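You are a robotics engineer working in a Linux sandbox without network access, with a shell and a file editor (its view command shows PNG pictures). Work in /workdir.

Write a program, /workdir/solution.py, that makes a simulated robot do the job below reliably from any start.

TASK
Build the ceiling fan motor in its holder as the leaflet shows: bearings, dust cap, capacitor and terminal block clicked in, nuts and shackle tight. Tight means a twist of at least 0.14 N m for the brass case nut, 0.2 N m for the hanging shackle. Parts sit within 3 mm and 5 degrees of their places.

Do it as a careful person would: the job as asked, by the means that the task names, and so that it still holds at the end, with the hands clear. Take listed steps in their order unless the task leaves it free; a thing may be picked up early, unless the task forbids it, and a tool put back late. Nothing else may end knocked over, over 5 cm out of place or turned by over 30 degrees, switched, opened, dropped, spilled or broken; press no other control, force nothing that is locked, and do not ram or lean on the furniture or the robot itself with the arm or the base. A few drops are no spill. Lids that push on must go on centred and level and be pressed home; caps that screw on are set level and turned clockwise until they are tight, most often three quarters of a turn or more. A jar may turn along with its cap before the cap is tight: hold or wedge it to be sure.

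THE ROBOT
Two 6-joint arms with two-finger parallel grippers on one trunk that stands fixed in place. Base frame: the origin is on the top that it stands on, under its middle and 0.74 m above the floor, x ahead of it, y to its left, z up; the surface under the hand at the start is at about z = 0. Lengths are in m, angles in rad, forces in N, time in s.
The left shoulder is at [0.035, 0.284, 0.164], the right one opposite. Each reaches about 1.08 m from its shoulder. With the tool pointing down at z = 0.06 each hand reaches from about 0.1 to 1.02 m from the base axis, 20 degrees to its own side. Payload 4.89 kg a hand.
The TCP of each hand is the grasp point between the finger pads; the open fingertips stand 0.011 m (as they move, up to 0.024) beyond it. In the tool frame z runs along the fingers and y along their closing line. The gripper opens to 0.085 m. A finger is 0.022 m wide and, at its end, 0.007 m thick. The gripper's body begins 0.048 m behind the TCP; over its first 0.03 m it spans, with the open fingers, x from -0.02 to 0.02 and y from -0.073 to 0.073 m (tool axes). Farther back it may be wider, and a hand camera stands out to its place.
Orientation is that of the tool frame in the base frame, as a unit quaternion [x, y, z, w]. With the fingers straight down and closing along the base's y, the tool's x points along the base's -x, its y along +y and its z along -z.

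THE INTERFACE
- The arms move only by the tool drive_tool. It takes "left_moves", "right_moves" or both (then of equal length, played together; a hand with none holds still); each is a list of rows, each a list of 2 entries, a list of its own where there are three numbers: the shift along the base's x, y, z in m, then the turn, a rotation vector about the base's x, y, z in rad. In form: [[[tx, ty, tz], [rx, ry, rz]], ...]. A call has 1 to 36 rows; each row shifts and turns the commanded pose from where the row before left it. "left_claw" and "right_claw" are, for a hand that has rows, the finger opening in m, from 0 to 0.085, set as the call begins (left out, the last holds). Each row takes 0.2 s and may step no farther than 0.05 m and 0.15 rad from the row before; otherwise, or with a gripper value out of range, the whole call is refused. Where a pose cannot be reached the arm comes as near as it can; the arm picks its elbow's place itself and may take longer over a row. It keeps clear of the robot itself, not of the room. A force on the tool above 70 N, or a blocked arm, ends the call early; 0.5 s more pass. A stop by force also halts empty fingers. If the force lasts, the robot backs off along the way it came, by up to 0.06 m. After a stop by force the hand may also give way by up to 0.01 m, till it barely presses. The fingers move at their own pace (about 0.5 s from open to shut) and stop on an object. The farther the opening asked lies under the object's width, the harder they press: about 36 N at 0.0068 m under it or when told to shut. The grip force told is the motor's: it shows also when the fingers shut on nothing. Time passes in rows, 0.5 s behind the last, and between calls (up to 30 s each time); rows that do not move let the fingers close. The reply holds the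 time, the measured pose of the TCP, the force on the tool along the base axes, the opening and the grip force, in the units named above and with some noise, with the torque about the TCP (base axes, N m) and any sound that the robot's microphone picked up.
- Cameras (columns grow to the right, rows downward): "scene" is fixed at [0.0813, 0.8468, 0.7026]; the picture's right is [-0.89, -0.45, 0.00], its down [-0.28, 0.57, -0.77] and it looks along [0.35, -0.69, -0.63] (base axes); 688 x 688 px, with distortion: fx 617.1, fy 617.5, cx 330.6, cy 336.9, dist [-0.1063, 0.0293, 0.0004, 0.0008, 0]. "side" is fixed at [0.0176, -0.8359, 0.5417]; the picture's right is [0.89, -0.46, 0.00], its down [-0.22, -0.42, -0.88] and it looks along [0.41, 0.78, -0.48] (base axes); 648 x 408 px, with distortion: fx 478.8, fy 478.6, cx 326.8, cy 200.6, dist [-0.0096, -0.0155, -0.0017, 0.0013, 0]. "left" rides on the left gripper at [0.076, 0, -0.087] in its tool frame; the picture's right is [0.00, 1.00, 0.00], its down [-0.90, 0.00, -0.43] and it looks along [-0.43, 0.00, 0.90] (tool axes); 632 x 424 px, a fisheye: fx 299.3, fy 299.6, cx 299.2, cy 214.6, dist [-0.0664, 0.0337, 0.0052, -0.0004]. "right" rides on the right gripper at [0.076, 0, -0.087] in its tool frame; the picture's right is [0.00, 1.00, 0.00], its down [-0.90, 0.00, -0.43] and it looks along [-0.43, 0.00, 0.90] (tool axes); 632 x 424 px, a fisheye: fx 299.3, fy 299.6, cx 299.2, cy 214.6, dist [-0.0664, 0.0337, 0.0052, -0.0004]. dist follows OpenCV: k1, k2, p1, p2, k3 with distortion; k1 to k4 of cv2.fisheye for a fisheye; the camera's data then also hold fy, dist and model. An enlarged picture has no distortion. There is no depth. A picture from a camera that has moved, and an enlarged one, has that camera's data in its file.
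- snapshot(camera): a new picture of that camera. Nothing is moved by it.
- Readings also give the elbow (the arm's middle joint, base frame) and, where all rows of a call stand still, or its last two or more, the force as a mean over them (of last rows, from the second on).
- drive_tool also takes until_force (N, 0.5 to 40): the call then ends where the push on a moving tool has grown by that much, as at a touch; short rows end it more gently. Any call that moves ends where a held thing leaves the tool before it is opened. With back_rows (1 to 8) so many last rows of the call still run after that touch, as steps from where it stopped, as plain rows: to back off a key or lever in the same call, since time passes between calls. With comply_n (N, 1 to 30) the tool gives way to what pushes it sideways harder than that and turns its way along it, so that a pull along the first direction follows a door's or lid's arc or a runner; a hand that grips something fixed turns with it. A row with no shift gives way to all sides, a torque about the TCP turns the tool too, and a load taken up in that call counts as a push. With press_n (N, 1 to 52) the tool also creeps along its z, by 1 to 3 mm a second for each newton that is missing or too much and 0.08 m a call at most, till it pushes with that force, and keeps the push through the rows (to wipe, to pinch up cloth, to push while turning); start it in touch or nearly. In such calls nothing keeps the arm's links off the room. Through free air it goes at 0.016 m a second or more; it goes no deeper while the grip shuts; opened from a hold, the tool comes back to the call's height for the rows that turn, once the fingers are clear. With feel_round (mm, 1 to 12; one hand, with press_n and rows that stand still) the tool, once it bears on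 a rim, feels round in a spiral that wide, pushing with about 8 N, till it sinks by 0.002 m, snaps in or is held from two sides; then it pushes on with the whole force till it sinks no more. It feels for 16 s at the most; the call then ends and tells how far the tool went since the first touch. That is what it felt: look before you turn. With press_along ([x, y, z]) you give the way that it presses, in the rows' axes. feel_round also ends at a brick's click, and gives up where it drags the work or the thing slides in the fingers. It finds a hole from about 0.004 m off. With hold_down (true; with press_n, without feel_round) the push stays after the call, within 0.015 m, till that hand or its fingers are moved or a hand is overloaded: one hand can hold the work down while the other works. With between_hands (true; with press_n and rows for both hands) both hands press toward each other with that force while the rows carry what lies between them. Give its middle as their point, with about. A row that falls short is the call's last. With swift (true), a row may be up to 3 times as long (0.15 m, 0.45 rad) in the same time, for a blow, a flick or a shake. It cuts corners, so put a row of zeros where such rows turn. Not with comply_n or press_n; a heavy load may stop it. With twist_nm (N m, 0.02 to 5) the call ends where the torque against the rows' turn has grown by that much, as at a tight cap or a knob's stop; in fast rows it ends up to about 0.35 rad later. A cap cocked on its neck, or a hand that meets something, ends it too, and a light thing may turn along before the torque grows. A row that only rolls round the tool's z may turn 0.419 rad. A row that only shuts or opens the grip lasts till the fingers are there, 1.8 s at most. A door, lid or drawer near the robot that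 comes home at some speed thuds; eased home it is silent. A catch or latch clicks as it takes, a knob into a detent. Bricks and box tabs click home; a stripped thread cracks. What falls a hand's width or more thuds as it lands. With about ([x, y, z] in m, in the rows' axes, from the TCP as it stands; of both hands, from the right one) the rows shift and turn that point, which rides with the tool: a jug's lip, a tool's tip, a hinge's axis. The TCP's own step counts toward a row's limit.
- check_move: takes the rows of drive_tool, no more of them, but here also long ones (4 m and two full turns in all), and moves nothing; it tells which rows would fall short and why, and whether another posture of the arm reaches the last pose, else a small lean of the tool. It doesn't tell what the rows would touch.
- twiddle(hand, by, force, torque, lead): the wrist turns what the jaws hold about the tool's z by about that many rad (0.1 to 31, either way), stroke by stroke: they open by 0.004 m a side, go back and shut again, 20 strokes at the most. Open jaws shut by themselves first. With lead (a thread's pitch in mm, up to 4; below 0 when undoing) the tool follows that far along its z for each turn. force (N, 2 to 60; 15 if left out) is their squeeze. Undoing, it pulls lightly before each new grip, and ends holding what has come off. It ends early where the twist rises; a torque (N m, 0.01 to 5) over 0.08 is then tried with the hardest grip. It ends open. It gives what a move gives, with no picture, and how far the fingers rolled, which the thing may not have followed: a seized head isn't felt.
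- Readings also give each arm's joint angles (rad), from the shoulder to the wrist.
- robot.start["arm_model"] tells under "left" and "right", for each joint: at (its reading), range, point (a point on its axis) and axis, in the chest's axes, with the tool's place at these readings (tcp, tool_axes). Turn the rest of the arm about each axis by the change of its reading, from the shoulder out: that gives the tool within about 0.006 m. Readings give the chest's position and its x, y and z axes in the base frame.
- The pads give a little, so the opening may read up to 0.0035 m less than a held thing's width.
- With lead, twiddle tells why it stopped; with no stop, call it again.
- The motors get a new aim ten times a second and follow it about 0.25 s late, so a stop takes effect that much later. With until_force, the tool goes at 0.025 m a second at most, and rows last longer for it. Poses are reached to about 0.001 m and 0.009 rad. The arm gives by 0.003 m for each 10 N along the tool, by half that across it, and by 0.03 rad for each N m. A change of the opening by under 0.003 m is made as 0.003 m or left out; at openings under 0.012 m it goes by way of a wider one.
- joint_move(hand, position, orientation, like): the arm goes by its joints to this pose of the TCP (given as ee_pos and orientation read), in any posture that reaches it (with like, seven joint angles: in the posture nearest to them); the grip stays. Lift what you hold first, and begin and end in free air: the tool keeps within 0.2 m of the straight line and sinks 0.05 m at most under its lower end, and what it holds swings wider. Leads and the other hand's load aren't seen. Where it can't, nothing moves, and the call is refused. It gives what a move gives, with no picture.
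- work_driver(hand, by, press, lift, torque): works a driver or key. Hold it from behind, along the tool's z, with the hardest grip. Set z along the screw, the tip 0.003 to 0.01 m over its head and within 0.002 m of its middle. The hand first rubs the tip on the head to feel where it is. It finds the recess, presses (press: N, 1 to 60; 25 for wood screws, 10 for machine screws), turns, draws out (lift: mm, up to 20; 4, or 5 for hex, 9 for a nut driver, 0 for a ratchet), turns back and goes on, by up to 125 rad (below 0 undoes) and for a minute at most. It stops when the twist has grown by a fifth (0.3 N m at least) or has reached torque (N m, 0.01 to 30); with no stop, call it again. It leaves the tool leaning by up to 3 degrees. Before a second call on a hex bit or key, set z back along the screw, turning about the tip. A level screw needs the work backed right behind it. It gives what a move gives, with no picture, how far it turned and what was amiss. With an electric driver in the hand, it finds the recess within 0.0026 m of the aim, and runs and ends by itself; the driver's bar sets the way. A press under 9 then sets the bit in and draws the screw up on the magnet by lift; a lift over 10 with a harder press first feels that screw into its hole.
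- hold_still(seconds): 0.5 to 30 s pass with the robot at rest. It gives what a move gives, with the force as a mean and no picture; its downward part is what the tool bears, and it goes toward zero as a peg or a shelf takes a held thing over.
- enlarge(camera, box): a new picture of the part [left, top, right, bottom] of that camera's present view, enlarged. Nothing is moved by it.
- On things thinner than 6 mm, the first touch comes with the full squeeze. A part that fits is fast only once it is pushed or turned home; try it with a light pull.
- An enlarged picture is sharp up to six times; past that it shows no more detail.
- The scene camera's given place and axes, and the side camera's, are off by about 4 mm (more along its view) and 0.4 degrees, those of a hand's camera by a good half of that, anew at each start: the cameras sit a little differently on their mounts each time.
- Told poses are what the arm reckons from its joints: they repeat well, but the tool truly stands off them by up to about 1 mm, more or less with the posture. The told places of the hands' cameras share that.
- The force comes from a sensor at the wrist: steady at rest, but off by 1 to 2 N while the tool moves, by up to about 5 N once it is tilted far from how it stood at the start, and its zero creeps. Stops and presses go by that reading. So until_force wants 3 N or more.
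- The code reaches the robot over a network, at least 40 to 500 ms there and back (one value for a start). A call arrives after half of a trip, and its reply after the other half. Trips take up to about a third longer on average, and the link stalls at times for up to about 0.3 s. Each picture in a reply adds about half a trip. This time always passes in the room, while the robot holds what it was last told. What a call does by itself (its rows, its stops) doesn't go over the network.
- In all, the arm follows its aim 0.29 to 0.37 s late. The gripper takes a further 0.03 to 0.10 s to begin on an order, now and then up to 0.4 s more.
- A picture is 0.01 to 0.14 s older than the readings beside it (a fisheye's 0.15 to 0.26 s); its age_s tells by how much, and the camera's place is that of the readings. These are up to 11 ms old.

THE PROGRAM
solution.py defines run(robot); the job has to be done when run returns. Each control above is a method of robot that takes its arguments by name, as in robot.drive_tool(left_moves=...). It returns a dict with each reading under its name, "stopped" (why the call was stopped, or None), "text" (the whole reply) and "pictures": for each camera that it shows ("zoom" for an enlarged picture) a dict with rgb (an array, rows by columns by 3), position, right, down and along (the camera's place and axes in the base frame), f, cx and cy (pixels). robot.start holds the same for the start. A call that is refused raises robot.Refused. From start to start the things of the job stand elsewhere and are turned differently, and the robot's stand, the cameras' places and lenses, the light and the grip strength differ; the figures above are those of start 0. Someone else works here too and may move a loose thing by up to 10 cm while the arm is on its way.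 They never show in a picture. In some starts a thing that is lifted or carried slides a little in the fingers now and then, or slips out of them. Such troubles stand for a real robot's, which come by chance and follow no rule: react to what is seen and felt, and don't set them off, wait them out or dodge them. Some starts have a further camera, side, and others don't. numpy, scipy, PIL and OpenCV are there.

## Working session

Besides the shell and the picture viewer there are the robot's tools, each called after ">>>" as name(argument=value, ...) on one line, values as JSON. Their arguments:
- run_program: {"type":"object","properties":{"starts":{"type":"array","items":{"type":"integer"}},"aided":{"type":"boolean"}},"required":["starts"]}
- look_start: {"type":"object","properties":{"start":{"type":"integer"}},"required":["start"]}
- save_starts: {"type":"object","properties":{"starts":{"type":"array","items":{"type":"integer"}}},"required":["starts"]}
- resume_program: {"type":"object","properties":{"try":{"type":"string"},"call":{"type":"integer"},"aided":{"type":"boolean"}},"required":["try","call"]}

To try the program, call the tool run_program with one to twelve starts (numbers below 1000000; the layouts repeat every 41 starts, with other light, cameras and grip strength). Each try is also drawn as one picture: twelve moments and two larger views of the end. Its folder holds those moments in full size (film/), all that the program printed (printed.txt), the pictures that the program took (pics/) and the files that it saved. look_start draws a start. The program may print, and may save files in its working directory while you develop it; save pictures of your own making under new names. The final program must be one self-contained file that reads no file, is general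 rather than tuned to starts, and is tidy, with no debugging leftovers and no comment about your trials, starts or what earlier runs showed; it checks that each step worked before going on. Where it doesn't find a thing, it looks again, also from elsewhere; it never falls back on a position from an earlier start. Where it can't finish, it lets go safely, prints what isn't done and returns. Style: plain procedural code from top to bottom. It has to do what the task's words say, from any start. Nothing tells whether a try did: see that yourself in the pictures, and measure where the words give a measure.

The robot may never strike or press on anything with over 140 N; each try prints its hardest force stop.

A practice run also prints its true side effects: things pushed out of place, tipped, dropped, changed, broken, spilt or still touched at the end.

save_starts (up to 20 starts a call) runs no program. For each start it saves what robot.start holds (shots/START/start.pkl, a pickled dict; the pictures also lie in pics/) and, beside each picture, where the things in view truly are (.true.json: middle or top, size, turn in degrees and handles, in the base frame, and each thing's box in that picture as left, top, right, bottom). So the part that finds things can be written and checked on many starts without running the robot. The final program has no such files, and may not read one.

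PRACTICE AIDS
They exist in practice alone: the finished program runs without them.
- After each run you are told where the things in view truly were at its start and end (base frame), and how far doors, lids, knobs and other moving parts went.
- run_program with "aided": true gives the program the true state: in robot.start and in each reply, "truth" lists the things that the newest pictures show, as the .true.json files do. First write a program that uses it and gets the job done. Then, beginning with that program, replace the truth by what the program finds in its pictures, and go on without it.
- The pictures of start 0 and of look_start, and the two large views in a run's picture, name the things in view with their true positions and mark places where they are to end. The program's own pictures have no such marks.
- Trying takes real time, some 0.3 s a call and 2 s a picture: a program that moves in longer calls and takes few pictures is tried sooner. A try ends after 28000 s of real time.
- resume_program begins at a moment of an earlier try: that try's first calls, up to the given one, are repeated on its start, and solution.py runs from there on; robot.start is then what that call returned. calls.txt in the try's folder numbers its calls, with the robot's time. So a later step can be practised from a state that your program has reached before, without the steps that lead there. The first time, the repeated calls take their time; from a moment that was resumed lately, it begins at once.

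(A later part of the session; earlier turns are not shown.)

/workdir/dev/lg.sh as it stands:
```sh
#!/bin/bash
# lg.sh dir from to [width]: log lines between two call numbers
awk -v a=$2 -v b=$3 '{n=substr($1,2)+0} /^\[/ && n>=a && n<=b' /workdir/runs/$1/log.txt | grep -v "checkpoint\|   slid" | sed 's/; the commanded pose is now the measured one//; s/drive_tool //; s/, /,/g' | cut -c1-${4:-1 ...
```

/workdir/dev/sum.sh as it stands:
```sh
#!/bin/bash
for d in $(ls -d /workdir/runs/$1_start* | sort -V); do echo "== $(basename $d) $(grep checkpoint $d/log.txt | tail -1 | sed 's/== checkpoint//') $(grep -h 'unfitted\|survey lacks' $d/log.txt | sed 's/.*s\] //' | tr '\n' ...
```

>>> run_program(starts=[20,21,22,23,24,25,26,27,28,29,30,31])

```text
start 20: the program ran to its end; ended at 1317 s after 571 calls; force stops 0; side effects: none; picture: runs/053_start20/film.png
truly, at the start (base frame, m): bright rotor ring middle [0.531, 0.452, 0.01], turned -58.0 degrees; rewound stator middle [0.087, -0.124, 0.078], turned -1.0 degrees; brass spacer middle [0.449, 0.058, 0.007], turned -3.0 degrees; small copper-brown cover middle [0.39, 0.23, 0.019], turned -90.0 degrees; case washer middle [0.398, -0.27, 0.021], turned -90.0 degrees; case washer middle [0.398, -0.316, 0.021], turned -90.0 degrees; case washer middle [0.398, -0.362, 0.021], turned -90.0 degrees; blue carrier plate middle [0.07, 0.218, 0.014], turned -125.0 degrees; black rubber sleeve middle [0.349, -0.424, 0.014], turned 156.0 degrees; copper-brown canopy middle [0.231, 0.201, 0.034], turned -130.0 degrees; red-sealed bearing middle [0.28, -0.215, 0.005], turned 11.0 degrees; brass case nut middle [0.211, 0.03, 0.01], turned -64.0 degrees; brass case nut middle [0.536, -0.263, 0.021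], turned 31.0 degrees; brass case nut middle [0.22, -0.381, 0.01], turned 120.0 degrees; blue-sealed bearing middle [0.529, -0.247, 0.006], turned 101.0 degrees; steel dust cap middle [0.203, -0.281, 0.006], turned -79.0 degrees
truly, at the end (base frame, m): bright rotor ring middle [0.315, 0.03, 0.044], turned -5.0 degrees; rewound stator middle [0.315, 0.03, 0.099], turned -52.0 degrees; brass spacer middle [0.315, 0.03, 0.067], turned 94.0 degrees; small copper-brown cover middle [0.315, 0.03, 0.063], turned 29.0 degrees; case washer middle [0.277, -0.032, 0.05], turned -132.0 degrees; case washer middle [0.28, 0.094, 0.05], turned -54.0 degrees; case washer middle [0.388, 0.028, 0.05], turned 8.0 degrees; blue carrier plate middle [0.07, 0.218, 0.014], turned -125.0 degrees; black rubber sleeve middle [0.349, -0.424, 0.014], turned 156.0 degrees; copper-brown canopy middle [0.231, 0.201, 0.034], turned -130.0 degrees; red-sealed bearing middle [0.315, 0.03, 0.026], turned 46.0 degrees; brass case nut middle [0.211, 0.03, 0.01], turned -64.0 degrees; brass case nut middle [0.28, 0.094, 0.065], turned -131.0 degrees; brass case nut middle [0.388, 0.028, 0.065], turned 118.0 degrees; blue-sealed bearing middle [0.529, -0.247, 0.006], turned 101.0 degrees; steel dust cap middle [0.203, -0.281, 0.006], turned -79.0 degrees
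The red bearing is fitted.
The rotor ring is fitted.
The stator is fitted.
The spacer is fitted.
The cover is fitted.
The washer is fitted.
The washer is fitted.
The washer is fitted.
A step went wrong: the fingers have no room at the nut.
A step went wrong: the right hand stopped on its way: None.
The nut is fitted, tight at 0.26 N m.
The nut is fitted, tight at 0.25 N m.
A step went wrong: the fingers have no room at the nut.
A step went wrong: the fingers have no room at the nut.
A step went wrong: the fingers have no room at the nut.
A step went wrong: the fingers have no room at the nut.
A step went wrong: the fingers have no room at the nut.
A step went wrong: the fingers have no room at the nut.
A step went wrong: the fingers have no room at the nut.
A step went wrong: the fingers have no room at the nut.
Stopped, because the fingers have no room at the nut. Not fitted: nut, blue bearing, dust cap, carrier plate, terminal block, capacitor, sleeve, canopy, shackle.

start 21: the program ran to its end; ended at 2478 s after 1091 calls; force stops 0; side effects: none; picture: runs/053_start21/film.png
truly, at the start (base frame, m): bright rotor ring middle [0.437, 0.344, 0.01], turned -89.0 degrees; rewound stator middle [0.453, -0.204, 0.082], turned -96.0 degrees; brass spacer middle [0.547, -0.331, 0.007], turned 115.0 degrees; small copper-brown cover middle [0.44, 0.18, 0.019], turned -90.0 degrees; case washer middle [0.428, -0.31, 0.021], turned -90.0 degrees; case washer middle [0.428, -0.356, 0.021], turned -90.0 degrees; case washer middle [0.428, -0.402, 0.021], turned -90.0 degrees; blue carrier plate middle [0.231, 0.308, 0.014], turned 48.0 degrees; black rubber sleeve middle [0.264, -0.339, 0.014], turned 67.0 degrees; copper-brown canopy middle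 [0.149, -0.05, 0.034], turned -143.0 degrees; red-sealed bearing middle [0.212, -0.381, 0.005], turned -65.0 degrees; brass case nut middle [0.266, -0.231, 0.01], turned 156.0 degrees; brass case nut middle [0.29, -0.4, 0.01], turned -53.0 degrees; brass case nut middle [0.246, -0.458, 0.01], turned -166.0 degrees; blue-sealed bearing middle [0.297, -0.286, 0.006], turned -149.0 degrees; steel dust cap middle [0.267, -0.174, 0.006], turned 104.0 degrees
truly, at the end (base frame, m): bright rotor ring middle [0.364, -0.019, 0.044], turned 112.0 degrees; rewound stator middle [0.364, -0.019, 0.099], turned -130.0 degrees; brass spacer middle [0.364, -0.019, 0.067], turned -154.0 degrees; small copper-brown cover middle [0.364, -0.019, 0.063], turned 29.0 degrees; case washer middle [0.437, -0.02, 0.05], turned 179.0 degrees; case washer middle [0.327, -0.082, 0.05], turned 57.0 degrees; case washer middle [0.328, 0.044, 0.05], turned -39.0 degrees; blue carrier plate middle [0.364, -0.019, 0.108], turned -74.0 degrees; black rubber sleeve middle [0.365, -0.02, 0.135], turned -65.0 degrees; copper-brown canopy middle [0.365, -0.02, 0.128], turned 59.0 degrees; red-sealed bearing middle [0.364, -0.019, 0.026], turned 69.0 degrees; brass case nut middle [0.327, -0.082, 0.065], turned 142.0 degrees; brass case nut middle [0.437, -0.02, 0.065], turned -103.0 degrees; brass case nut middle [0.328, 0.044, 0.065], turned 178.0 degrees; blue-sealed bearing middle [0.364, -0.019, 0.08], turned 157.0 degrees; steel dust cap middle [0.364, -0.019, 0.082], turned 175.0 degrees
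A step went wrong: the fingers missed the red bearing.
The red bearing is fitted.
A step went wrong: the left hand stopped on its way: stopped in row 18 (left hand): the held thing left the tool; the commanded pose is now the measured one.
The rotor ring is fitted.
The stator is fitted.
The spacer is fitted.
The cover is fitted.
The washer is fitted.
The washer is fitted.
The washer is fitted.
A step went wrong: the nut has left the fingers.
The nut is fitted, tight at 0.22 N m.
The nut is fitted, tight at 0.20 N m.
The nut is fitted, tight at 0.19 N m.
The blue bearing is fitted.
The dust cap is fitted.
The carrier plate is fitted.
The terminal block is fitted.
The capacitor is fitted.
The sleeve is fitted.
The canopy is fitted.
A step went wrong: the shackle has left the fingers.
The shackle is fitted, tight at 0.28 N m.
The motor is built.

start 22: the program ran to its end; ended at 2765 s after 995 calls; force stops 0; side effects: none; picture: runs/053_start22/film.png
truly, at the start (base frame, m): bright rotor ring middle [0.598, 0.346, 0.01], turned -55.0 degrees; rewound stator middle [0.444, -0.241, 0.082], turned -67.0 degrees; brass spacer middle [0.201, -0.208, 0.007], turned 138.0 degrees; small copper-brown cover middle [0.427, 0.137, 0.019], turned -91.0 degrees; case washer middle [0.398, -0.405, 0.021], turned -89.0 degrees; case washer middle [0.399, -0.451, 0.021], turned -89.0 degrees; case washer middle [0.4, -0.497, 0.021], turned -89.0 degrees; blue carrier plate middle [0.202, -0.112, 0.014], turned -121.0 degrees; black rubber sleeve middle [0.206, -0.328, 0.014], turned 143.0 degrees; copper-brown canopy middle [0.268, 0.125, 0.034], turned -72.0 degrees; red-sealed bearing middle [0.655, -0.373, 0.005], turned -173.0 degrees; brass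 case nut middle [0.203, -0.279, 0.01], turned 117.0 degrees; brass case nut middle [0.303, -0.435, 0.01], turned -64.0 degrees; brass case nut middle [0.54, -0.371, 0.01], turned -97.0 degrees; blue-sealed bearing middle [0.262, -0.273, 0.006], turned -173.0 degrees; steel dust cap middle [0.204, -0.392, 0.006], turned -170.0 degrees
truly, at the end (base frame, m): bright rotor ring middle [0.365, -0.07, 0.044], turned -3.0 degrees; rewound stator middle [0.366, -0.07, 0.099], turned 167.0 degrees; brass spacer middle [0.366, -0.07, 0.067], turned 36.0 degrees; small copper-brown cover middle [0.365, -0.07, 0.063], turned 29.0 degrees; case washer middle [0.327, -0.133, 0.05], turned 58.0 degrees; case washer middle [0.33, -0.006, 0.05], turned 121.0 degrees; case washer middle [0.438, -0.072, 0.05], turned -180.0 degrees; blue carrier plate middle [0.365, -0.071, 0.108], turned 31.0 degrees; black rubber sleeve middle [0.366, -0.071, 0.135], turned 10.0 degrees; copper-brown canopy middle [0.365, -0.071, 0.128], turned 70.0 degrees; red-sealed bearing middle [0.365, -0.07, 0.026], turned -106.0 degrees; brass case nut middle [0.33, -0.007, 0.065], turned -163.0 degrees; brass case nut middle [0.438, -0.072, 0.065], turned 73.0 degrees; brass case nut middle [0.328, -0.133, 0.065], turned -75.0 degrees; blue-sealed bearing middle [0.365, -0.07, 0.08], turned -106.0 degrees; steel dust cap middle [0.365, -0.07, 0.083], turned -121.0 degrees
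The red bearing is fitted.
The rotor ring is fitted.
The stator is fitted.
The spacer is fitted.
The cover is fitted.
The washer is fitted.
The washer is fitted.
The washer is fitted.
The nut is fitted, tight at 0.19 N m.
The nut is fitted, tight at 0.19 N m.
The nut is fitted, tight at 0.19 N m.
The blue bearing is fitted.
The dust cap is fitted.
The carrier plate is fitted.
The terminal block is fitted.
The capacitor is fitted.
The sleeve is fitted.
The canopy is fitted.
The shackle is fitted, tight at 0.30 N m.
The motor is built.

start 23: the program ran to its end; ended at 2739 s after 1023 calls; force stops 0; side effects: none; picture: runs/053_start23/film.png
truly, at the start (base frame, m): bright rotor ring middle [0.567, 0.443, 0.01], turned 105.0 degrees; rewound stator middle [0.454, -0.139, 0.082], turned -97.0 degrees; brass spacer middle [0.271, -0.284, 0.007], turned 138.0 degrees; small copper-brown cover middle [0.409, 0.247, 0.019], turned -102.0 degrees; case washer middle [0.438, -0.259, 0.021], turned -90.0 degrees; case washer middle [0.438, -0.305, 0.021], turned -90.0 degrees; case washer middle [0.438, -0.351, 0.021], turned -90.0 degrees; blue carrier plate middle [0.188, 0.271, 0.014], turned -115.0 degrees; black rubber sleeve middle [0.342, -0.426, 0.014], turned -44.0 degrees; copper-brown canopy middle [0.152, 0.074, 0.034], turned 141.0 degrees; red-sealed bearing middle [0.131, -0.258, 0.005], turned -127.0 degrees; brass case nut middle [0.308, -0.144, 0.01], turned -108.0 degrees; brass case nut middle [0.531, -0.269, 0.01], turned -112.0 degrees; brass case nut middle [0.222, -0.33, 0.01], turned 40.0 degrees; blue-sealed bearing middle [0.477, -0.462, 0.006], turned -179.0 degrees; steel dust cap middle [0.312, -0.208, 0.006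], turned -109.0 degrees
truly, at the end (base frame, m): bright rotor ring middle [0.365, 0.031, 0.044], turned -91.0 degrees; rewound stator middle [0.365, 0.031, 0.099], turned -156.0 degrees; brass spacer middle [0.365, 0.031, 0.067], turned 35.0 degrees; small copper-brown cover middle [0.365, 0.031, 0.063], turned 29.0 degrees; case washer middle [0.329, 0.095, 0.05], turned -62.0 degrees; case washer middle [0.327, -0.032, 0.05], turned 58.0 degrees; case washer middle [0.438, 0.03, 0.05], turned 169.0 degrees; blue carrier plate middle [0.365, 0.03, 0.108], turned 89.0 degrees; black rubber sleeve middle [0.365, 0.03, 0.135], turned 179.0 degrees; copper-brown canopy middle [0.365, 0.03, 0.128], turned 39.0 degrees; red-sealed bearing middle [0.364, 0.031, 0.026], turned -51.0 degrees; brass case nut middle [0.437, 0.03, 0.065], turned 132.0 degrees; brass case nut middle [0.329, 0.094, 0.065], turned -75.0 degrees; brass case nut middle [0.327, -0.032, 0.065], turned 4.0 degrees; blue-sealed bearing middle [0.365, 0.031, 0.08], turned -95.0 degrees; steel dust cap middle [0.365, 0.031, 0.082], turned -146.0 degrees
The red bearing is fitted.
The rotor ring is fitted.
The stator is fitted.
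The spacer is fitted.
The cover is fitted.
The washer is fitted.
The washer is fitted.
The washer is fitted.
A step went wrong: the right hand stopped on its way: stopped in row 5 (right hand): the held thing left the tool; the commanded pose is now the measured one.
The nut is fitted, tight at 0.20 N m.
The nut is fitted, tight at 0.20 N m.
The nut is fitted, tight at 0.19 N m.
The blue bearing is fitted.
The dust cap is fitted.
The carrier plate is fitted.
The terminal block is fitted.
The capacitor is fitted.
The sleeve is fitted.
The canopy is fitted.
The shackle is fitted, tight at 0.29 N m.
The motor is built.

start 24: the program ran to its end; ended at 2531 s after 1130 calls; force stops 1, the hardest at 70 N; side effects: none; picture: runs/053_start24/film.png
truly, at the start (base frame, m): bright rotor ring middle [0.5, 0.419, 0.01], turned 81.0 degrees; rewound stator middle [0.391, -0.213, 0.082], turned -86.0 degrees; brass spacer middle [0.429, -0.46, 0.007], turned 29.0 degrees; small copper-brown cover middle [0.41, 0.229, 0.019], turned -88.0 degrees; case washer middle [0.438, -0.309, 0.021], turned -90.0 degrees; case washer middle [0.438, -0.355, 0.021], turned -90.0 degrees; case washer middle [0.438, -0.401, 0.021], turned -90.0 degrees; blue carrier plate middle [0.175, 0.229, 0.014], turned 90.0 degrees; black rubber sleeve middle [0.342, -0.328, 0.009], turned -97.0 degrees; copper-brown canopy middle [0.146, -0.021, 0.034], turned -12.0 degrees; red-sealed bearing middle [0.559, -0.312, 0.005], turned -81.0 degrees; brass case nut middle [0.396, -0.398, 0.022], turned -143.0 degrees; brass case nut middle [0.549, -0.375, 0.01], turned 2.0 degrees; brass case nut middle [0.247, -0.424, 0.01], turned -178.0 degrees; steel dust cap middle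 [0.272, -0.166, 0.006], turned 12.0 degrees; white can capacitor middle [0.24, 0.403, 0.013], turned 1.0 degrees
truly, at the end (base frame, m): bright rotor ring middle [0.365, -0.021, 0.044], turned -16.0 degrees; rewound stator middle [0.365, -0.021, 0.099], turned 147.0 degrees; brass spacer middle [0.365, -0.021, 0.067], turned 1.0 degrees; small copper-brown cover middle [0.365, -0.021, 0.063], turned 29.0 degrees; case washer middle [0.438, -0.022, 0.05], turned -177.0 degrees; case washer middle [0.327, -0.083, 0.05], turned -113.0 degrees; case washer middle [0.329, 0.043, 0.05], turned -40.0 degrees; blue carrier plate middle [0.365, -0.021, 0.108], turned -86.0 degrees; black rubber sleeve middle [0.364, -0.021, 0.135], turned -160.0 degrees; copper-brown canopy middle [0.365, -0.021, 0.128], turned -143.0 degrees; red-sealed bearing middle [0.365, -0.021, 0.026], turned 28.0 degrees; brass case nut middle [0.329, 0.043, 0.065], turned 97.0 degrees; brass case nut middle [0.438, -0.022, 0.065], turned -42.0 degrees; brass case nut middle [0.327, -0.083, 0.065], turned -120.0 degrees; steel dust cap middle [0.365, -0.021, 0.083], turned 101.0 degrees; white can capacitor middle [0.368, -0.044, 0.119], turned -52.0 degrees
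The red bearing is fitted.
The rotor ring is fitted.
The stator is fitted.
The spacer is fitted.
The cover is fitted.
The washer is fitted.
A step went wrong: the washer cannot be stood up.
The washer is fitted.
The washer is fitted.
The nut is fitted, tight at 0.19 N m.
The nut is fitted, tight at 0.17 N m.
The nut is fitted, tight at 0.19 N m.
The blue bearing is fitted.
The dust cap is fitted.
The carrier plate is fitted.
The terminal block is fitted.
The capacitor is fitted.
The sleeve is fitted.
The canopy is fitted.
The shackle is fitted, tight at 0.29 N m.
The motor is built.

start 25: the program ran to its end; ended at 2470 s after 980 calls; force stops 0; side effects: none; picture: runs/053_start25/film.png
truly, at the start (base frame, m): bright rotor ring middle [0.574, 0.435, 0.01], turned -5.0 degrees; rewound stator middle [0.449, -0.191, 0.082], turned -100.0 degrees; brass spacer middle [0.384, -0.358, 0.019], turned -90.0 degrees; small copper-brown cover middle [0.394, 0.193, 0.019], turned -9.0 degrees; case washer middle [0.438, -0.309, 0.021], turned -90.0 degrees; case washer middle [0.438, -0.355, 0.021], turned -90.0 degrees; case washer middle [0.438, -0.401, 0.021], turned -90.0 degrees; blue carrier plate middle [0.141, 0.266, 0.014], turned 170.0 degrees; black rubber sleeve middle [0.548, -0.302, 0.014], turned 89.0 degrees; copper-brown canopy middle [0.102, 0.066, 0.034], turned 87.0 degrees; red-sealed bearing middle [0.248, 0.112, 0.005], turned -105.0 degrees; brass case nut middle [0.487, -0.096, 0.01], turned -167.0 degrees; brass case nut middle [0.322, -0.249, 0.01], turned 86.0 degrees; brass case nut middle [0.263, -0.36, 0.01], turned -146.0 degrees; blue-sealed bearing middle [0.183, -0.099, 0.006], turned -116.0 degrees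; steel dust cap middle [0.266, -0.284, 0.006], turned 138.0 degrees
truly, at the end (base frame, m): bright rotor ring middle [0.365, -0.02, 0.044], turned -74.0 degrees; rewound stator middle [0.365, -0.02, 0.099], turned -140.0 degrees; brass spacer middle [0.365, -0.02, 0.067], turned -135.0 degrees; small copper-brown cover middle [0.365, -0.02, 0.063], turned -91.0 degrees; case washer middle [0.438, -0.021, 0.05], turned -8.0 degrees; case washer middle [0.327, -0.082, 0.05], turned 59.0 degrees; case washer middle [0.33, 0.044, 0.05], turned -70.0 degrees; blue carrier plate middle [0.365, -0.02, 0.108], turned -24.0 degrees; black rubber sleeve middle [0.365, -0.02, 0.135], turned -96.0 degrees; copper-brown canopy middle [0.365, -0.021, 0.128], turned -16.0 degrees; red-sealed bearing middle [0.365, -0.02, 0.026], turned 80.0 degrees; brass case nut middle [0.438, -0.021, 0.065], turned 18.0 degrees; brass case nut middle [0.33, 0.044, 0.065], turned 106.0 degrees; brass case nut middle [0.327, -0.082, 0.065], turned -82.0 degrees; blue-sealed bearing middle [0.365, -0.02, 0.08], turned -125.0 degrees; steel dust cap middle [0.365, -0.02, 0.082], turned -177.0 degrees
The red bearing is fitted.
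The rotor ring is fitted.
The stator is fitted.
The spacer is fitted.
The cover is fitted.
The washer is fitted.
The washer is fitted.
The washer is fitted.
The nut is fitted, tight at 0.23 N m.
The nut is fitted, tight at 0.25 N m.
The nut is fitted, tight at 0.24 N m.
The blue bearing is fitted.
The dust cap is fitted.
The carrier plate is fitted.
The terminal block is fitted.
The capacitor is fitted.
A step went wrong: the sleeve has been moved.
The sleeve is fitted.
The canopy is fitted.
The shackle is fitted, tight at 0.30 N m.
The motor is built.

start 26: the program ran to its end; ended at 2117 s after 1008 calls; force stops 0; side effects: none; picture: runs/053_start26/film.png
truly, at the start (base frame, m): bright rotor ring middle [0.559, 0.154, 0.01], turned 21.0 degrees; rewound stator middle [0.403, -0.393, 0.082], turned -73.0 degrees; brass spacer middle [0.399, -0.696, 0.007], turned 59.0 degrees; small copper-brown cover middle [0.379, -0.025, 0.019], turned -90.0 degrees; case washer middle [0.421, -0.502, 0.021], turned -86.0 degrees; case washer middle [0.424, -0.548, 0.021], turned -86.0 degrees; case washer middle [0.427, -0.594, 0.021], turned -86.0 degrees; blue carrier plate middle [0.185, 0.03, 0.014], turned 43.0 degrees; black rubber sleeve middle [0.484, -0.266, 0.014], turned 90.0 degrees; copper-brown canopy middle [0.119, -0.132, 0.034], turned -135.0 degrees; red-sealed bearing middle [0.161, -0.265, 0.005], turned 72.0 degrees; brass case nut middle [0.351, -0.698, 0.01], turned -143.0 degrees; brass case nut middle [0.182, -0.304, 0.01], turned 167.0 degrees; brass case nut middle [0.346, -0.659, 0.01], turned 178.0 degrees; blue-sealed bearing middle [0.559, -0.558, 0.006], turned 158.0 degrees; steel dust cap middle [0.272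, -0.355, 0.006], turned -16.0 degrees
truly, at the end (base frame, m): bright rotor ring middle [0.365, -0.22, 0.044], turned -50.0 degrees; rewound stator middle [0.365, -0.22, 0.099], turned -57.0 degrees; brass spacer middle [0.365, -0.22, 0.067], turned 48.0 degrees; small copper-brown cover middle [0.365, -0.22, 0.063], turned -90.0 degrees; case washer middle [0.413, -0.503, 0.021], turned -128.0 degrees; case washer middle [0.42, -0.549, 0.021], turned -84.0 degrees; case washer middle [0.424, -0.594, 0.021], turned -84.0 degrees; blue carrier plate middle [0.185, 0.03, 0.014], turned 43.0 degrees; black rubber sleeve middle [0.484, -0.266, 0.014], turned 90.0 degrees; copper-brown canopy middle [0.119, -0.132, 0.034], turned -135.0 degrees; brass case nut middle [0.351, -0.698, 0.01], turned -143.0 degrees; brass case nut middle [0.182, -0.304, 0.01], turned 167.0 degrees; brass case nut middle [0.346, -0.659, 0.01], turned 178.0 degrees; blue-sealed bearing middle [0.559, -0.558, 0.006], turned 158.0 degrees; steel dust cap middle [0.272, -0.355, 0.006], turned -16.0 degrees; white can capacitor middle [0.335, 0.182, 0.013], turned 7.0 degrees
The red bearing is fitted.
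A step went wrong: the left hand stopped on its way: stopped in row 6 (left hand): the held thing left the tool; the commanded pose is now the measured one.
The rotor ring is fitted.
The stator is fitted.
The spacer is fitted.
The cover is fitted.
A step went wrong: the washer cannot be stood up.
A step went wrong: the washer cannot be stood up.
A step went wrong: the washer cannot be stood up.
A step went wrong: the washer cannot be stood up.
A step went wrong: the washer cannot be stood up.
A step went wrong: the washer cannot be stood up.
A step went wrong: the washer cannot be stood up.
A step went wrong: the washer cannot be stood up.
Stopped, because the washer cannot be stood up. Not fitted: washer, washer, washer, nut, nut, nut, blue bearing, dust cap, carrier plate, terminal block, capacitor, sleeve, canopy, shackle.

start 27: the program ran to its end; ended at 2709 s after 1016 calls; force stops 0; side effects: none; picture: runs/053_start27/film.png
truly, at the start (base frame, m): bright rotor ring middle [0.599, 0.377, 0.01], turned -23.0 degrees; rewound stator middle [0.453, -0.182, 0.082], turned -82.0 degrees; brass spacer middle [0.327, -0.383, 0.007], turned 24.0 degrees; small copper-brown cover middle [0.423, 0.186, 0.019], turned -103.0 degrees; case washer middle [0.433, -0.306, 0.021], turned -88.0 degrees; case washer middle [0.435, -0.352, 0.021], turned -88.0 degrees; case washer middle [0.437, -0.398, 0.021], turned -88.0 degrees; blue carrier plate middle [0.258, 0.285, 0.014], turned -92.0 degrees; black rubber sleeve middle [0.257, -0.314, 0.014], turned -109.0 degrees; copper-brown canopy middle [0.174, -0.004, 0.034], turned 29.0 degrees; red-sealed bearing middle [0.486, -0.006, 0.005], turned -119.0 degrees; brass case nut middle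 [0.236, -0.395, 0.01], turned -30.0 degrees; brass case nut middle [0.521, -0.287, 0.01], turned 156.0 degrees; brass case nut middle [0.349, -0.154, 0.01], turned 55.0 degrees; blue-sealed bearing middle [0.282, -0.484, 0.006], turned -36.0 degrees; steel dust cap middle [0.316, -0.216, 0.006], turned -166.0 degrees
truly, at the end (base frame, m): bright rotor ring middle [0.364, -0.02, 0.044], turned -15.0 degrees; rewound stator middle [0.364, -0.02, 0.099], turned -169.0 degrees; brass spacer middle [0.364, -0.02, 0.067], turned -88.0 degrees; small copper-brown cover middle [0.364, -0.02, 0.063], turned -91.0 degrees; case washer middle [0.437, -0.02, 0.05], turned -24.0 degrees; case washer middle [0.327, -0.082, 0.05], turned -129.0 degrees; case washer middle [0.329, 0.044, 0.05], turned -68.0 degrees; blue carrier plate middle [0.364, -0.02, 0.108], turned 118.0 degrees; black rubber sleeve middle [0.364, -0.02, 0.135], turned 138.0 degrees; copper-brown canopy middle [0.364, -0.02, 0.128], turned -32.0 degrees; red-sealed bearing middle [0.364, -0.019, 0.026], turned -97.0 degrees; brass case nut middle [0.437, -0.02, 0.065], turned -78.0 degrees; brass case nut middle [0.327, -0.082, 0.065], turned 172.0 degrees; brass case nut middle [0.328, 0.044, 0.065], turned 126.0 degrees; blue-sealed bearing middle [0.364, -0.02, 0.08], turned 68.0 degrees; steel dust cap middle [0.365, -0.02, 0.083], turned -173.0 degrees
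The red bearing is fitted.
The rotor ring is fitted.
The stator is fitted.
The spacer is fitted.
The cover is fitted.
The washer is fitted.
The washer is fitted.
The washer is fitted.
The nut is fitted, tight at 0.23 N m.
The nut is fitted, tight at 0.24 N m.
The nut is fitted, tight at 0.23 N m.
The blue bearing is fitted.
The dust cap is fitted.
The carrier plate is fitted.
The terminal block is fitted.
The capacitor is fitted.
The sleeve is fitted.
The canopy is fitted.
The shackle is fitted, tight at 0.28 N m.
The motor is built.

start 28: the program ran to its end; ended at 2494 s after 1015 calls; force stops 0; side effects: none; picture: runs/053_start28/film.png
truly, at the start (base frame, m): bright rotor ring middle [0.6, 0.287, 0.01], turned 179.0 degrees; rewound stator middle [0.44, -0.196, 0.082], turned -87.0 degrees; brass spacer middle [0.496, -0.477, 0.007], turned -106.0 degrees; small copper-brown cover middle [0.418, 0.177, 0.019], turned -89.0 degrees; case washer middle [0.437, -0.294, 0.021], turned -92.0 degrees; case washer middle [0.436, -0.34, 0.021], turned -92.0 degrees; case washer middle [0.435, -0.386, 0.021], turned -92.0 degrees; blue carrier plate middle [0.29, 0.362, 0.014], turned -63.0 degrees; black rubber sleeve middle [0.222, -0.4, 0.014], turned 0.0 degrees; copper-brown canopy middle [0.176, 0.159, 0.034], turned -129.0 degrees; red-sealed bearing middle [0.265, -0.306, 0.005], turned 155.0 degrees; brass case nut middle [0.245, -0.227, 0.01], turned 178.0 degrees; brass case nut middle [0.335, -0.437, 0.01], turned -50.0 degrees; brass case nut middle [0.306, -0.166, 0.01], turned 38.0 degrees; blue-sealed bearing middle [0.154, -0.027, 0.006], turned -144.0 degrees; steel dust cap middle [0.382, -0.485, 0.006], turned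 141.0 degrees
truly, at the end (base frame, m): bright rotor ring middle [0.365, -0.021, 0.044], turned -152.0 degrees; rewound stator middle [0.365, -0.021, 0.099], turned 152.0 degrees; brass spacer middle [0.365, -0.021, 0.067], turned 176.0 degrees; small copper-brown cover middle [0.365, -0.021, 0.063], turned 29.0 degrees; case washer middle [0.328, -0.084, 0.05], turned 20.0 degrees; case washer middle [0.438, -0.022, 0.05], turned 180.0 degrees; case washer middle [0.33, 0.043, 0.05], turned -23.0 degrees; blue carrier plate middle [0.366, -0.021, 0.108], turned 175.0 degrees; black rubber sleeve middle [0.365, -0.022, 0.135], turned -152.0 degrees; copper-brown canopy middle [0.365, -0.022, 0.128], turned 106.0 degrees; red-sealed bearing middle [0.365, -0.021, 0.026], turned -2.0 degrees; brass case nut middle [0.328, -0.084, 0.065], turned -126.0 degrees; brass case nut middle [0.329, 0.043, 0.065], turned -23.0 degrees; brass case nut middle [0.438, -0.022, 0.065], turned 29.0 degrees; blue-sealed bearing middle [0.365, -0.021, 0.08], turned -68.0 degrees; steel dust cap middle [0.365, -0.021, 0.083], turned 135.0 degrees
The red bearing is fitted.
The rotor ring is fitted.
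The stator is fitted.
The spacer is fitted.
The cover is fitted.
The washer is fitted.
The washer is fitted.
The washer is fitted.
The nut is fitted, tight at 0.18 N m.
The nut is fitted, tight at 0.20 N m.
The nut is fitted, tight at 0.19 N m.
The blue bearing is fitted.
The dust cap is fitted.
The carrier plate is fitted.
The terminal block is fitted.
The capacitor is fitted.
The sleeve is fitted.
The canopy is fitted.
The shackle is fitted, tight at 0.29 N m.
The motor is built.

start 29: the program ran to its end; ended at 3094 s after 1119 calls; force stops 0; side effects: none; picture: runs/053_start29/film.png
truly, at the start (base frame, m): bright rotor ring middle [0.505, 0.306, 0.01], turned 92.0 degrees; rewound stator middle [0.217, -0.482, 0.078], turned 93.0 degrees; brass spacer middle [0.206, -0.305, 0.007], turned 121.0 degrees; small copper-brown cover middle [0.426, 0.08, 0.019], turned -96.0 degrees; case washer middle [0.438, -0.409, 0.021], turned -90.0 degrees; case washer middle [0.438, -0.455, 0.021], turned -90.0 degrees; case washer middle [0.438, -0.501, 0.021], turned -90.0 degrees; blue carrier plate middle [0.217, 0.187, 0.014], turned -134.0 degrees; black rubber sleeve middle [0.323, -0.342, 0.014], turned -94.0 degrees; copper-brown canopy middle [0.175, -0.133, 0.034], turned 56.0 degrees; red-sealed bearing middle [0.205, -0.246, 0.005], turned -114.0 degrees; brass case nut middle [0.523, -0.42, 0.01], turned -156.0 degrees; brass case nut middle [0.481, -0.201, 0.01], turned 162.0 degrees; brass case nut middle [0.53, -0.527, 0.01], turned 13.0 degrees; blue-sealed bearing middle [0.192, -0.002, 0.006], turned -10.0 degrees; steel dust cap middle [0.349, -0.274, 0.006], turned 161.0 degrees
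truly, at the end (base frame, m): bright rotor ring middle [0.365, -0.121, 0.044], turned -173.0 degrees; brass spacer middle [0.366, -0.121, 0.067], turned -24.0 degrees; small copper-brown cover middle [0.365, -0.121, 0.063], turned 149.0 degrees; case washer middle [0.33, -0.057, 0.05], turned -52.0 degrees; case washer middle [0.328, -0.183, 0.05], turned -130.0 degrees; case washer middle [0.439, -0.122, 0.05], turned 171.0 degrees; blue carrier plate middle [0.366, -0.121, 0.108], turned 32.0 degrees; black rubber sleeve middle [0.366, -0.121, 0.135], turned 90.0 degrees; copper-brown canopy middle [0.366, -0.121, 0.128], turned -54.0 degrees; red-sealed bearing middle [0.365, -0.12, 0.026], turned -123.0 degrees; brass case nut middle [0.438, -0.122, 0.065], turned -63.0 degrees; brass case nut middle [0.328, -0.183, 0.065], turned -92.0 degrees; brass case nut middle [0.33, -0.057, 0.065], turned -157.0 degrees; blue-sealed bearing middle [0.365, -0.121, 0.08], turned -61.0 degrees; steel dust cap middle [0.366, -0.121, 0.083], turned -94.0 degrees; white can capacitor middle [0.387, -0.108, 0.118], turned 80.0 degrees
The red bearing is fitted.
A step went wrong: the fingers missed the rotor ring.
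The rotor ring is fitted.
The stator is fitted.
The spacer is fitted.
The cover is fitted.
The washer is fitted.
The washer is fitted.
The washer is fitted.
The nut is fitted, tight at 0.23 N m.
The nut is fitted, tight at 0.23 N m.
The nut is fitted, tight at 0.26 N m.
The blue bearing is fitted.
The dust cap is fitted.
The carrier plate is fitted.
The terminal block is fitted.
A step went wrong: the capacitor does not sit in its place.
A step went wrong: the capacitor has left the fingers.
A step went wrong: the capacitor does not go in.
The capacitor is fitted.
The sleeve is fitted.
The canopy is fitted.
The shackle is fitted, tight at 0.29 N m.
The motor is built.

start 30: the program ran to its end; ended at 2343 s after 919 calls; force stops 0; side effects: none; picture: runs/053_start30/film.png
truly, at the start (base frame, m): bright rotor ring middle [0.388, 0.252, 0.01], turned -90.0 degrees; rewound stator middle [0.434, -0.281, 0.082], turned -91.0 degrees; brass spacer middle [0.28, -0.309, 0.007], turned -118.0 degrees; small copper-brown cover middle [0.433, 0.084, 0.019], turned -89.0 degrees; case washer middle [0.448, -0.426, 0.021], turned -103.0 degrees; case washer middle [0.438, -0.47, 0.021], turned -103.0 degrees; case washer middle [0.428, -0.515, 0.021], turned -103.0 degrees; blue carrier plate middle [0.228, 0.209, 0.014], turned -127.0 degrees; black rubber sleeve middle [0.217, -0.31, 0.014], turned 3.0 degrees; copper-brown canopy middle [0.231, 0.083, 0.034], turned 78.0 degrees; red-sealed bearing middle [0.218, -0.106, 0.005], turned -93.0 degrees; brass case nut middle [0.382, -0.596, 0.01], turned -93.0 degrees; brass case nut middle [0.475, -0.201, 0.01], turned -32.0 degrees; brass case nut middle [0.251, -0.482, 0.01], turned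 -136.0 degrees; blue-sealed bearing middle [0.581, -0.568, 0.006], turned 155.0 degrees; steel dust cap middle [0.239, -0.441, 0.006], turned 3.0 degrees
truly, at the end (base frame, m): bright rotor ring middle [0.365, -0.119, 0.044], turned -47.0 degrees; rewound stator middle [0.366, -0.119, 0.099], turned -139.0 degrees; brass spacer middle [0.366, -0.119, 0.067], turned 19.0 degrees; small copper-brown cover middle [0.366, -0.119, 0.063], turned -91.0 degrees; case washer middle [0.328, -0.181, 0.05], turned 51.0 degrees; case washer middle [0.33, -0.055, 0.05], turned -67.0 degrees; case washer middle [0.439, -0.12, 0.05], turned 170.0 degrees; blue carrier plate middle [0.366, -0.119, 0.108], turned -3.0 degrees; black rubber sleeve middle [0.366, -0.119, 0.135], turned -156.0 degrees; copper-brown canopy middle [0.366, -0.119, 0.128], turned -56.0 degrees; red-sealed bearing middle [0.365, -0.119, 0.026], turned 110.0 degrees; brass case nut middle [0.328, -0.181, 0.065], turned -95.0 degrees; brass case nut middle [0.438, -0.12, 0.065], turned -145.0 degrees; brass case nut middle [0.33, -0.055, 0.065], turned 67.0 degrees; blue-sealed bearing middle [0.366, -0.119, 0.08], turned -32.0 degrees; steel dust cap middle [0.366, -0.118, 0.083], turned 45.0 degrees
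The red bearing is fitted.
The rotor ring is fitted.
The stator is fitted.
The spacer is fitted.
The cover is fitted.
The washer is fitted.
The washer is fitted.
The washer is fitted.
The nut is fitted, tight at 0.24 N m.
The nut is fitted, tight at 0.24 N m.
The nut is fitted, tight at 0.23 N m.
The blue bearing is fitted.
The dust cap is fitted.
The carrier plate is fitted.
The terminal block is fitted.
The capacitor is fitted.
The sleeve is fitted.
The canopy is fitted.
The shackle is fitted, tight at 0.28 N m.
The motor is built.

start 31: the program ran to its end; ended at 2619 s after 1017 calls; force stops 0; side effects: none; picture: runs/053_start31/film.png
truly, at the start (base frame, m): bright rotor ring middle [0.505, 0.376, 0.01], turned -166.0 degrees; rewound stator middle [0.462, -0.186, 0.082], turned -82.0 degrees; brass spacer middle [0.316, -0.339, 0.019], turned 14.0 degrees; small copper-brown cover middle [0.407, 0.205, 0.019], turned 89.0 degrees; case washer middle [0.438, -0.309, 0.021], turned -90.0 degrees; case washer middle [0.438, -0.355, 0.021], turned -90.0 degrees; case washer middle [0.438, -0.401, 0.021], turned -90.0 degrees; blue carrier plate middle [0.229, 0.381, 0.014], turned 145.0 degrees; black rubber sleeve middle [0.426, -0.449, 0.014], turned 45.0 degrees; copper-brown canopy middle [0.207, 0.082, 0.034], turned -64.0 degrees; red-sealed bearing middle [0.105, -0.296, 0.005], turned 133.0 degrees; brass case nut middle [0.388, -0.264, 0.01], turned 111.0 degrees; brass case nut middle [0.298, -0.466, 0.01], turned 52.0 degrees; brass case nut middle [0.444, -0.488, 0.01], turned 103.0 degrees; blue-sealed bearing middle [0.345, -0.484, 0.006], turned -45.0 degrees; steel dust cap middle [0.317, -0.353, 0.006], turned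 -55.0 degrees
truly, at the end (base frame, m): bright rotor ring middle [0.366, -0.019, 0.044], turned 127.0 degrees; rewound stator middle [0.365, -0.019, 0.099], turned -109.0 degrees; brass spacer middle [0.366, -0.019, 0.067], turned -118.0 degrees; small copper-brown cover middle [0.365, -0.019, 0.063], turned 29.0 degrees; case washer middle [0.328, -0.081, 0.05], turned -112.0 degrees; case washer middle [0.438, -0.02, 0.05], turned 179.0 degrees; case washer middle [0.33, 0.045, 0.05], turned -73.0 degrees; blue carrier plate middle [0.365, -0.019, 0.108], turned 2.0 degrees; black rubber sleeve middle [0.366, -0.019, 0.135], turned 152.0 degrees; copper-brown canopy middle [0.365, -0.019, 0.128], turned 103.0 degrees; brass case nut middle [0.33, 0.045, 0.065], turned 127.0 degrees; brass case nut middle [0.328, -0.082, 0.065], turned -39.0 degrees; brass case nut middle [0.438, -0.02, 0.065], turned 12.0 degrees; blue-sealed bearing middle [0.365, -0.019, 0.08], turned -127.0 degrees; steel dust cap middle [0.366, -0.019, 0.083], turned 45.0 degrees; white can capacitor middle [0.39, -0.018, 0.118], turned -8.0 degrees
The red bearing is fitted.
The rotor ring is fitted.
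The stator is fitted.
The spacer is fitted.
The cover is fitted.
The washer is fitted.
The washer is fitted.
The washer is fitted.
The nut is fitted, tight at 0.22 N m.
The nut is fitted, tight at 0.21 N m.
The nut is fitted, tight at 0.22 N m.
The blue bearing is fitted.
The dust cap is fitted.
The carrier plate is fitted.
The terminal block is fitted.
The capacitor is fitted.
The sleeve is fitted.
The canopy is fitted.
The shackle is fitted, tight at 0.29 N m.
The motor is built.
```

```bash
cd /workdir; dev/sum.sh 053 | cut -c1-330; dev/lg.sh 053_start20 270 345 | head -50; echo ...;  dev/lg.sh 053_start20 515 545 | head
```

```text
== 053_start20 [569 1305s]  recovered real 1289s cpu 89s survey lacks [] unfitted ['nut', 'blue bearing', 'dust cap', 'carrier plate', 'terminal block', 'capacitor', 'sleeve', 'canopy', 'shackle']  pops 0 thuds 0
[280] fingers have no room at nut ; [291] right hand stopped on its way: None ; [523] fingers have no room at nut ; [527] fingers have no room at nut ; [531] fingers have no room at nut ; [535] fingers have no room at nut ; [557] fingers have no room at nut ; [561] fingers have no room at nut ; [565] fingers have no room at nut 

== 053_start21 [1089 2467s]  shackle real 2880s cpu 116s survey lacks [] unfitted []  pops 0 thuds 0
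[81] fingers missed red bearing ; [150] left : held thing left tool; commanded pose is now mea; [341] nut has left fingers ; [984] shackle has left fingers ; 

== 053_start22 [993 2753s]  shackle real 3165s cpu 99s survey lacks [] unfitted []  pops 0 thuds 0

== 053_start23 [1021 2726s]  shackle real 3123s cpu 100s survey lacks [] unfitted []  pops 0 thuds 0
[289] right : held thing left tool; commanded pose is now me; 

== 053_start24 [1128 2520s]  shackle real 2991s cpu 109s survey lacks [] unfitted []  pops 0 thuds 0
[317] washer cannot be stood up ; 

== 053_start25 [978 2458s]  shackle real 2672s cpu 124s survey lacks ['rotor ring'] unfitted []  pops 0 thuds 0
[814] sleeve has been moved ; 

== 053_start26 [1006 2110s]  recovered real 1678s cpu 144s survey lacks [] unfitted ['washer', 'washer', 'washer', 'nut', 'nut', 'nut', 'blue bearing', 'dust cap', 'carrier plate', 'terminal block', 'capacitor', 'sleeve', 'canopy', 'shackle']  pops 0 thuds 0
[116] left : held thing left tool; commanded pose is now mea; [313] washer cannot be stood up ; [409] washer cannot be stood up ; [505] washer cannot be stood up ; [601] washer cannot be stood up ; [716] washer cannot be stood up ; [812] washer cannot be stood up ; [909] washer cannot be stood up ; [1006] washer cannot be stood 

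== 053_start27 [1014 2697s]  shackle real 2877s cpu 183s survey lacks [] unfitted []  pops 0 thuds 0

== 053_start28 [1013 2483s]  shackle real 2874s cpu 107s survey lacks [] unfitted []  pops 0 thuds 0

== 053_start29 [1117 3082s]  shackle real 3515s cpu 173s survey lacks [] unfitted []  pops 0 thuds 0
[114] fingers missed rotor ring ; [875] capacitor does not sit in its place ; [893] capacitor has left fingers ; [920] capacitor does not go in ; 

== 053_start30 [917 2332s]  shackle real 2688s cpu 102s survey lacks [] unfitted []  pops 0 thuds 0

== 053_start31 [1015 2607s]  shackle real 3101s cpu 96s survey lacks [] unfitted []  pops 0 thuds 0

[270 604s] slid to 53.1 [0.2 0.5 1.2]
[276 611s] sight washer p089 0.8 [-0.4,-0.7,1.5] [-0.0,0.4,-0.0]
[280 618s] inspect nut -> nut p091 0.75 [210.5,30.3,9.8] moved 0.4 tilt 90.0 
[280 618s] located nut 91 0.75 [210.5,30.3,9.8] 90.0
[280 618s] TROUBLE the fingers have no room at the nut 
[284 624s] inspect nut -> nut p093 0.74 [219.4,-380.3,9.8] moved 0.5 tilt 90.0 
[284 624s] located nut 93 0.74 [219.4,-380.3,9.8] 90.0
[284 624s] move nut ['right',0,-30] 1.58 [575.0,-335.0,0.0]
[286 632s] hover nut p095 [0.72 0.73] here [1.1,-0.2,-0.0] [0.0,0.0,-0.4] best [1.1,-0.2,-0.0]
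[288 636s] gripped [-0.1,-0.3,0.3] width 20.0 19.8 41.1 [ 2.2 -1.   2.8]
[291 640s] TROUBLE the right hand stopped on its way: None 
[293 644s] in hand p096 0.63 (0.68,31,[0.2,0.4,0.1],[-0.1,-0.0,0.1]) (0.68,31,[0.0,0.4,0.3],[-0.2,-0.0,0.2])
[295 649s] set down 0.2
[301 658s] inspect nut -> nut p097 0.74 [572.4,-334.4,9.8] moved 2.7 tilt 90.0 
[301 658s] located nut 97 0.74 [572.4,-334.4,9.8] 90.0
[301 658s] move nut ['right',0,60] 1.31 [575.0,-335.0,0.0]
[304 670s] hover nut p099 [0.7 0.7] here [0.2,-0.1,-0.0] [0.2,-0.0,-0.1] best [0.2,-0.1,-0.0]
[306 674s] gripped [0.1,0.2,0.3] width 19.6 19.8 41.7 [ 1.9 -0.3  2.3]
[309 684s] in hand p100 0.74 (0.74,34,[0.1,0.1,0.1],[-0.0,0.0,-0.0]) (0.74,34,[-0.0,0.1,0.3],[-0.1,0.0,-0.1])
[311 689s] set down 0.2
[317 698s] inspect nut -> nut p101 0.72 [574.9,-334.2,14.0] moved 0.8 tilt 0.0 
[317 698s] located nut 101 0.72 [574.9,-334.2,14.0] 0.0
[317 698s] plan ['right',0,0] 2.82 0.0
[322 714s] sight stud in washer p103 0.81 [0.5,0.7,0.1] [-0.0,0.0,0.0]
[325 727s] hover nut p105 [0.74 0.74] here [-0.1,-0.3,-0.0] [-0.0,0.0,0.1] best [-0.1,-0.3,-0.0]
[327 732s] gripped [0.2,0.2,0.4] width 19.2 19.8 42.0 [0.  1.  0.7]
[331 746s] in hand p106 0.61 (0.66,30,[0.4,0.5,0.3],[0.0,0.0,0.0]) (0.72,33,[-1.4,0.5,3.0],[-0.1,1.1,0.0])
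[334 752s] slid to 55.9 [0.6 0.7 1.2]
[334 752s] window 0.1 1.4000000000000001
[335 755s] rolled 1.4 twist -0.01 19.2 [0.2 0.8 0.8]
[339 763s] rolled 2.9 twist -0.005 19.6 [0.  0.3 0.8]
[341 768s] rolled 4.41 twist -0.003 19.6 [0.2 0.4 0.5]
[343 773s] rolled 5.91 twist 0.0 20.0 [0.5 0.5 0.3]
[345 779s] rolled 7.41 twist -0.01 20.0 [0.  0.6 0.3]
...
[519 1199s] sight nut p125 0.71 [-0.2,0.3,0.1] [-0.2,0.3,-0.1]
[523 1206s] inspect nut -> nut p127 0.75 [210.5,30.2,9.7] moved 0.1 tilt 90.0 
[523 1206s] located nut 127 0.75 [210.5,30.2,9.7] 90.0
[523 1206s] TROUBLE the fingers have no room at the nut 
[527 1212s] inspect nut -> nut p129 0.76 [210.6,30.1,9.7] moved 0.1 tilt 90.0 
[527 1212s] located nut 129 0.76 [210.6,30.1,9.7] 90.0
[527 1212s] TROUBLE the fingers have no room at the nut 
[531 1218s] inspect nut -> nut p131 0.75 [210.6,30.1,9.8] moved 0.0 tilt 90.0 
[531 1218s] located nut 131 0.75 [210.6,30.1,9.8] 90.0
[531 1218s] TROUBLE the fingers have no room at the nut 
```

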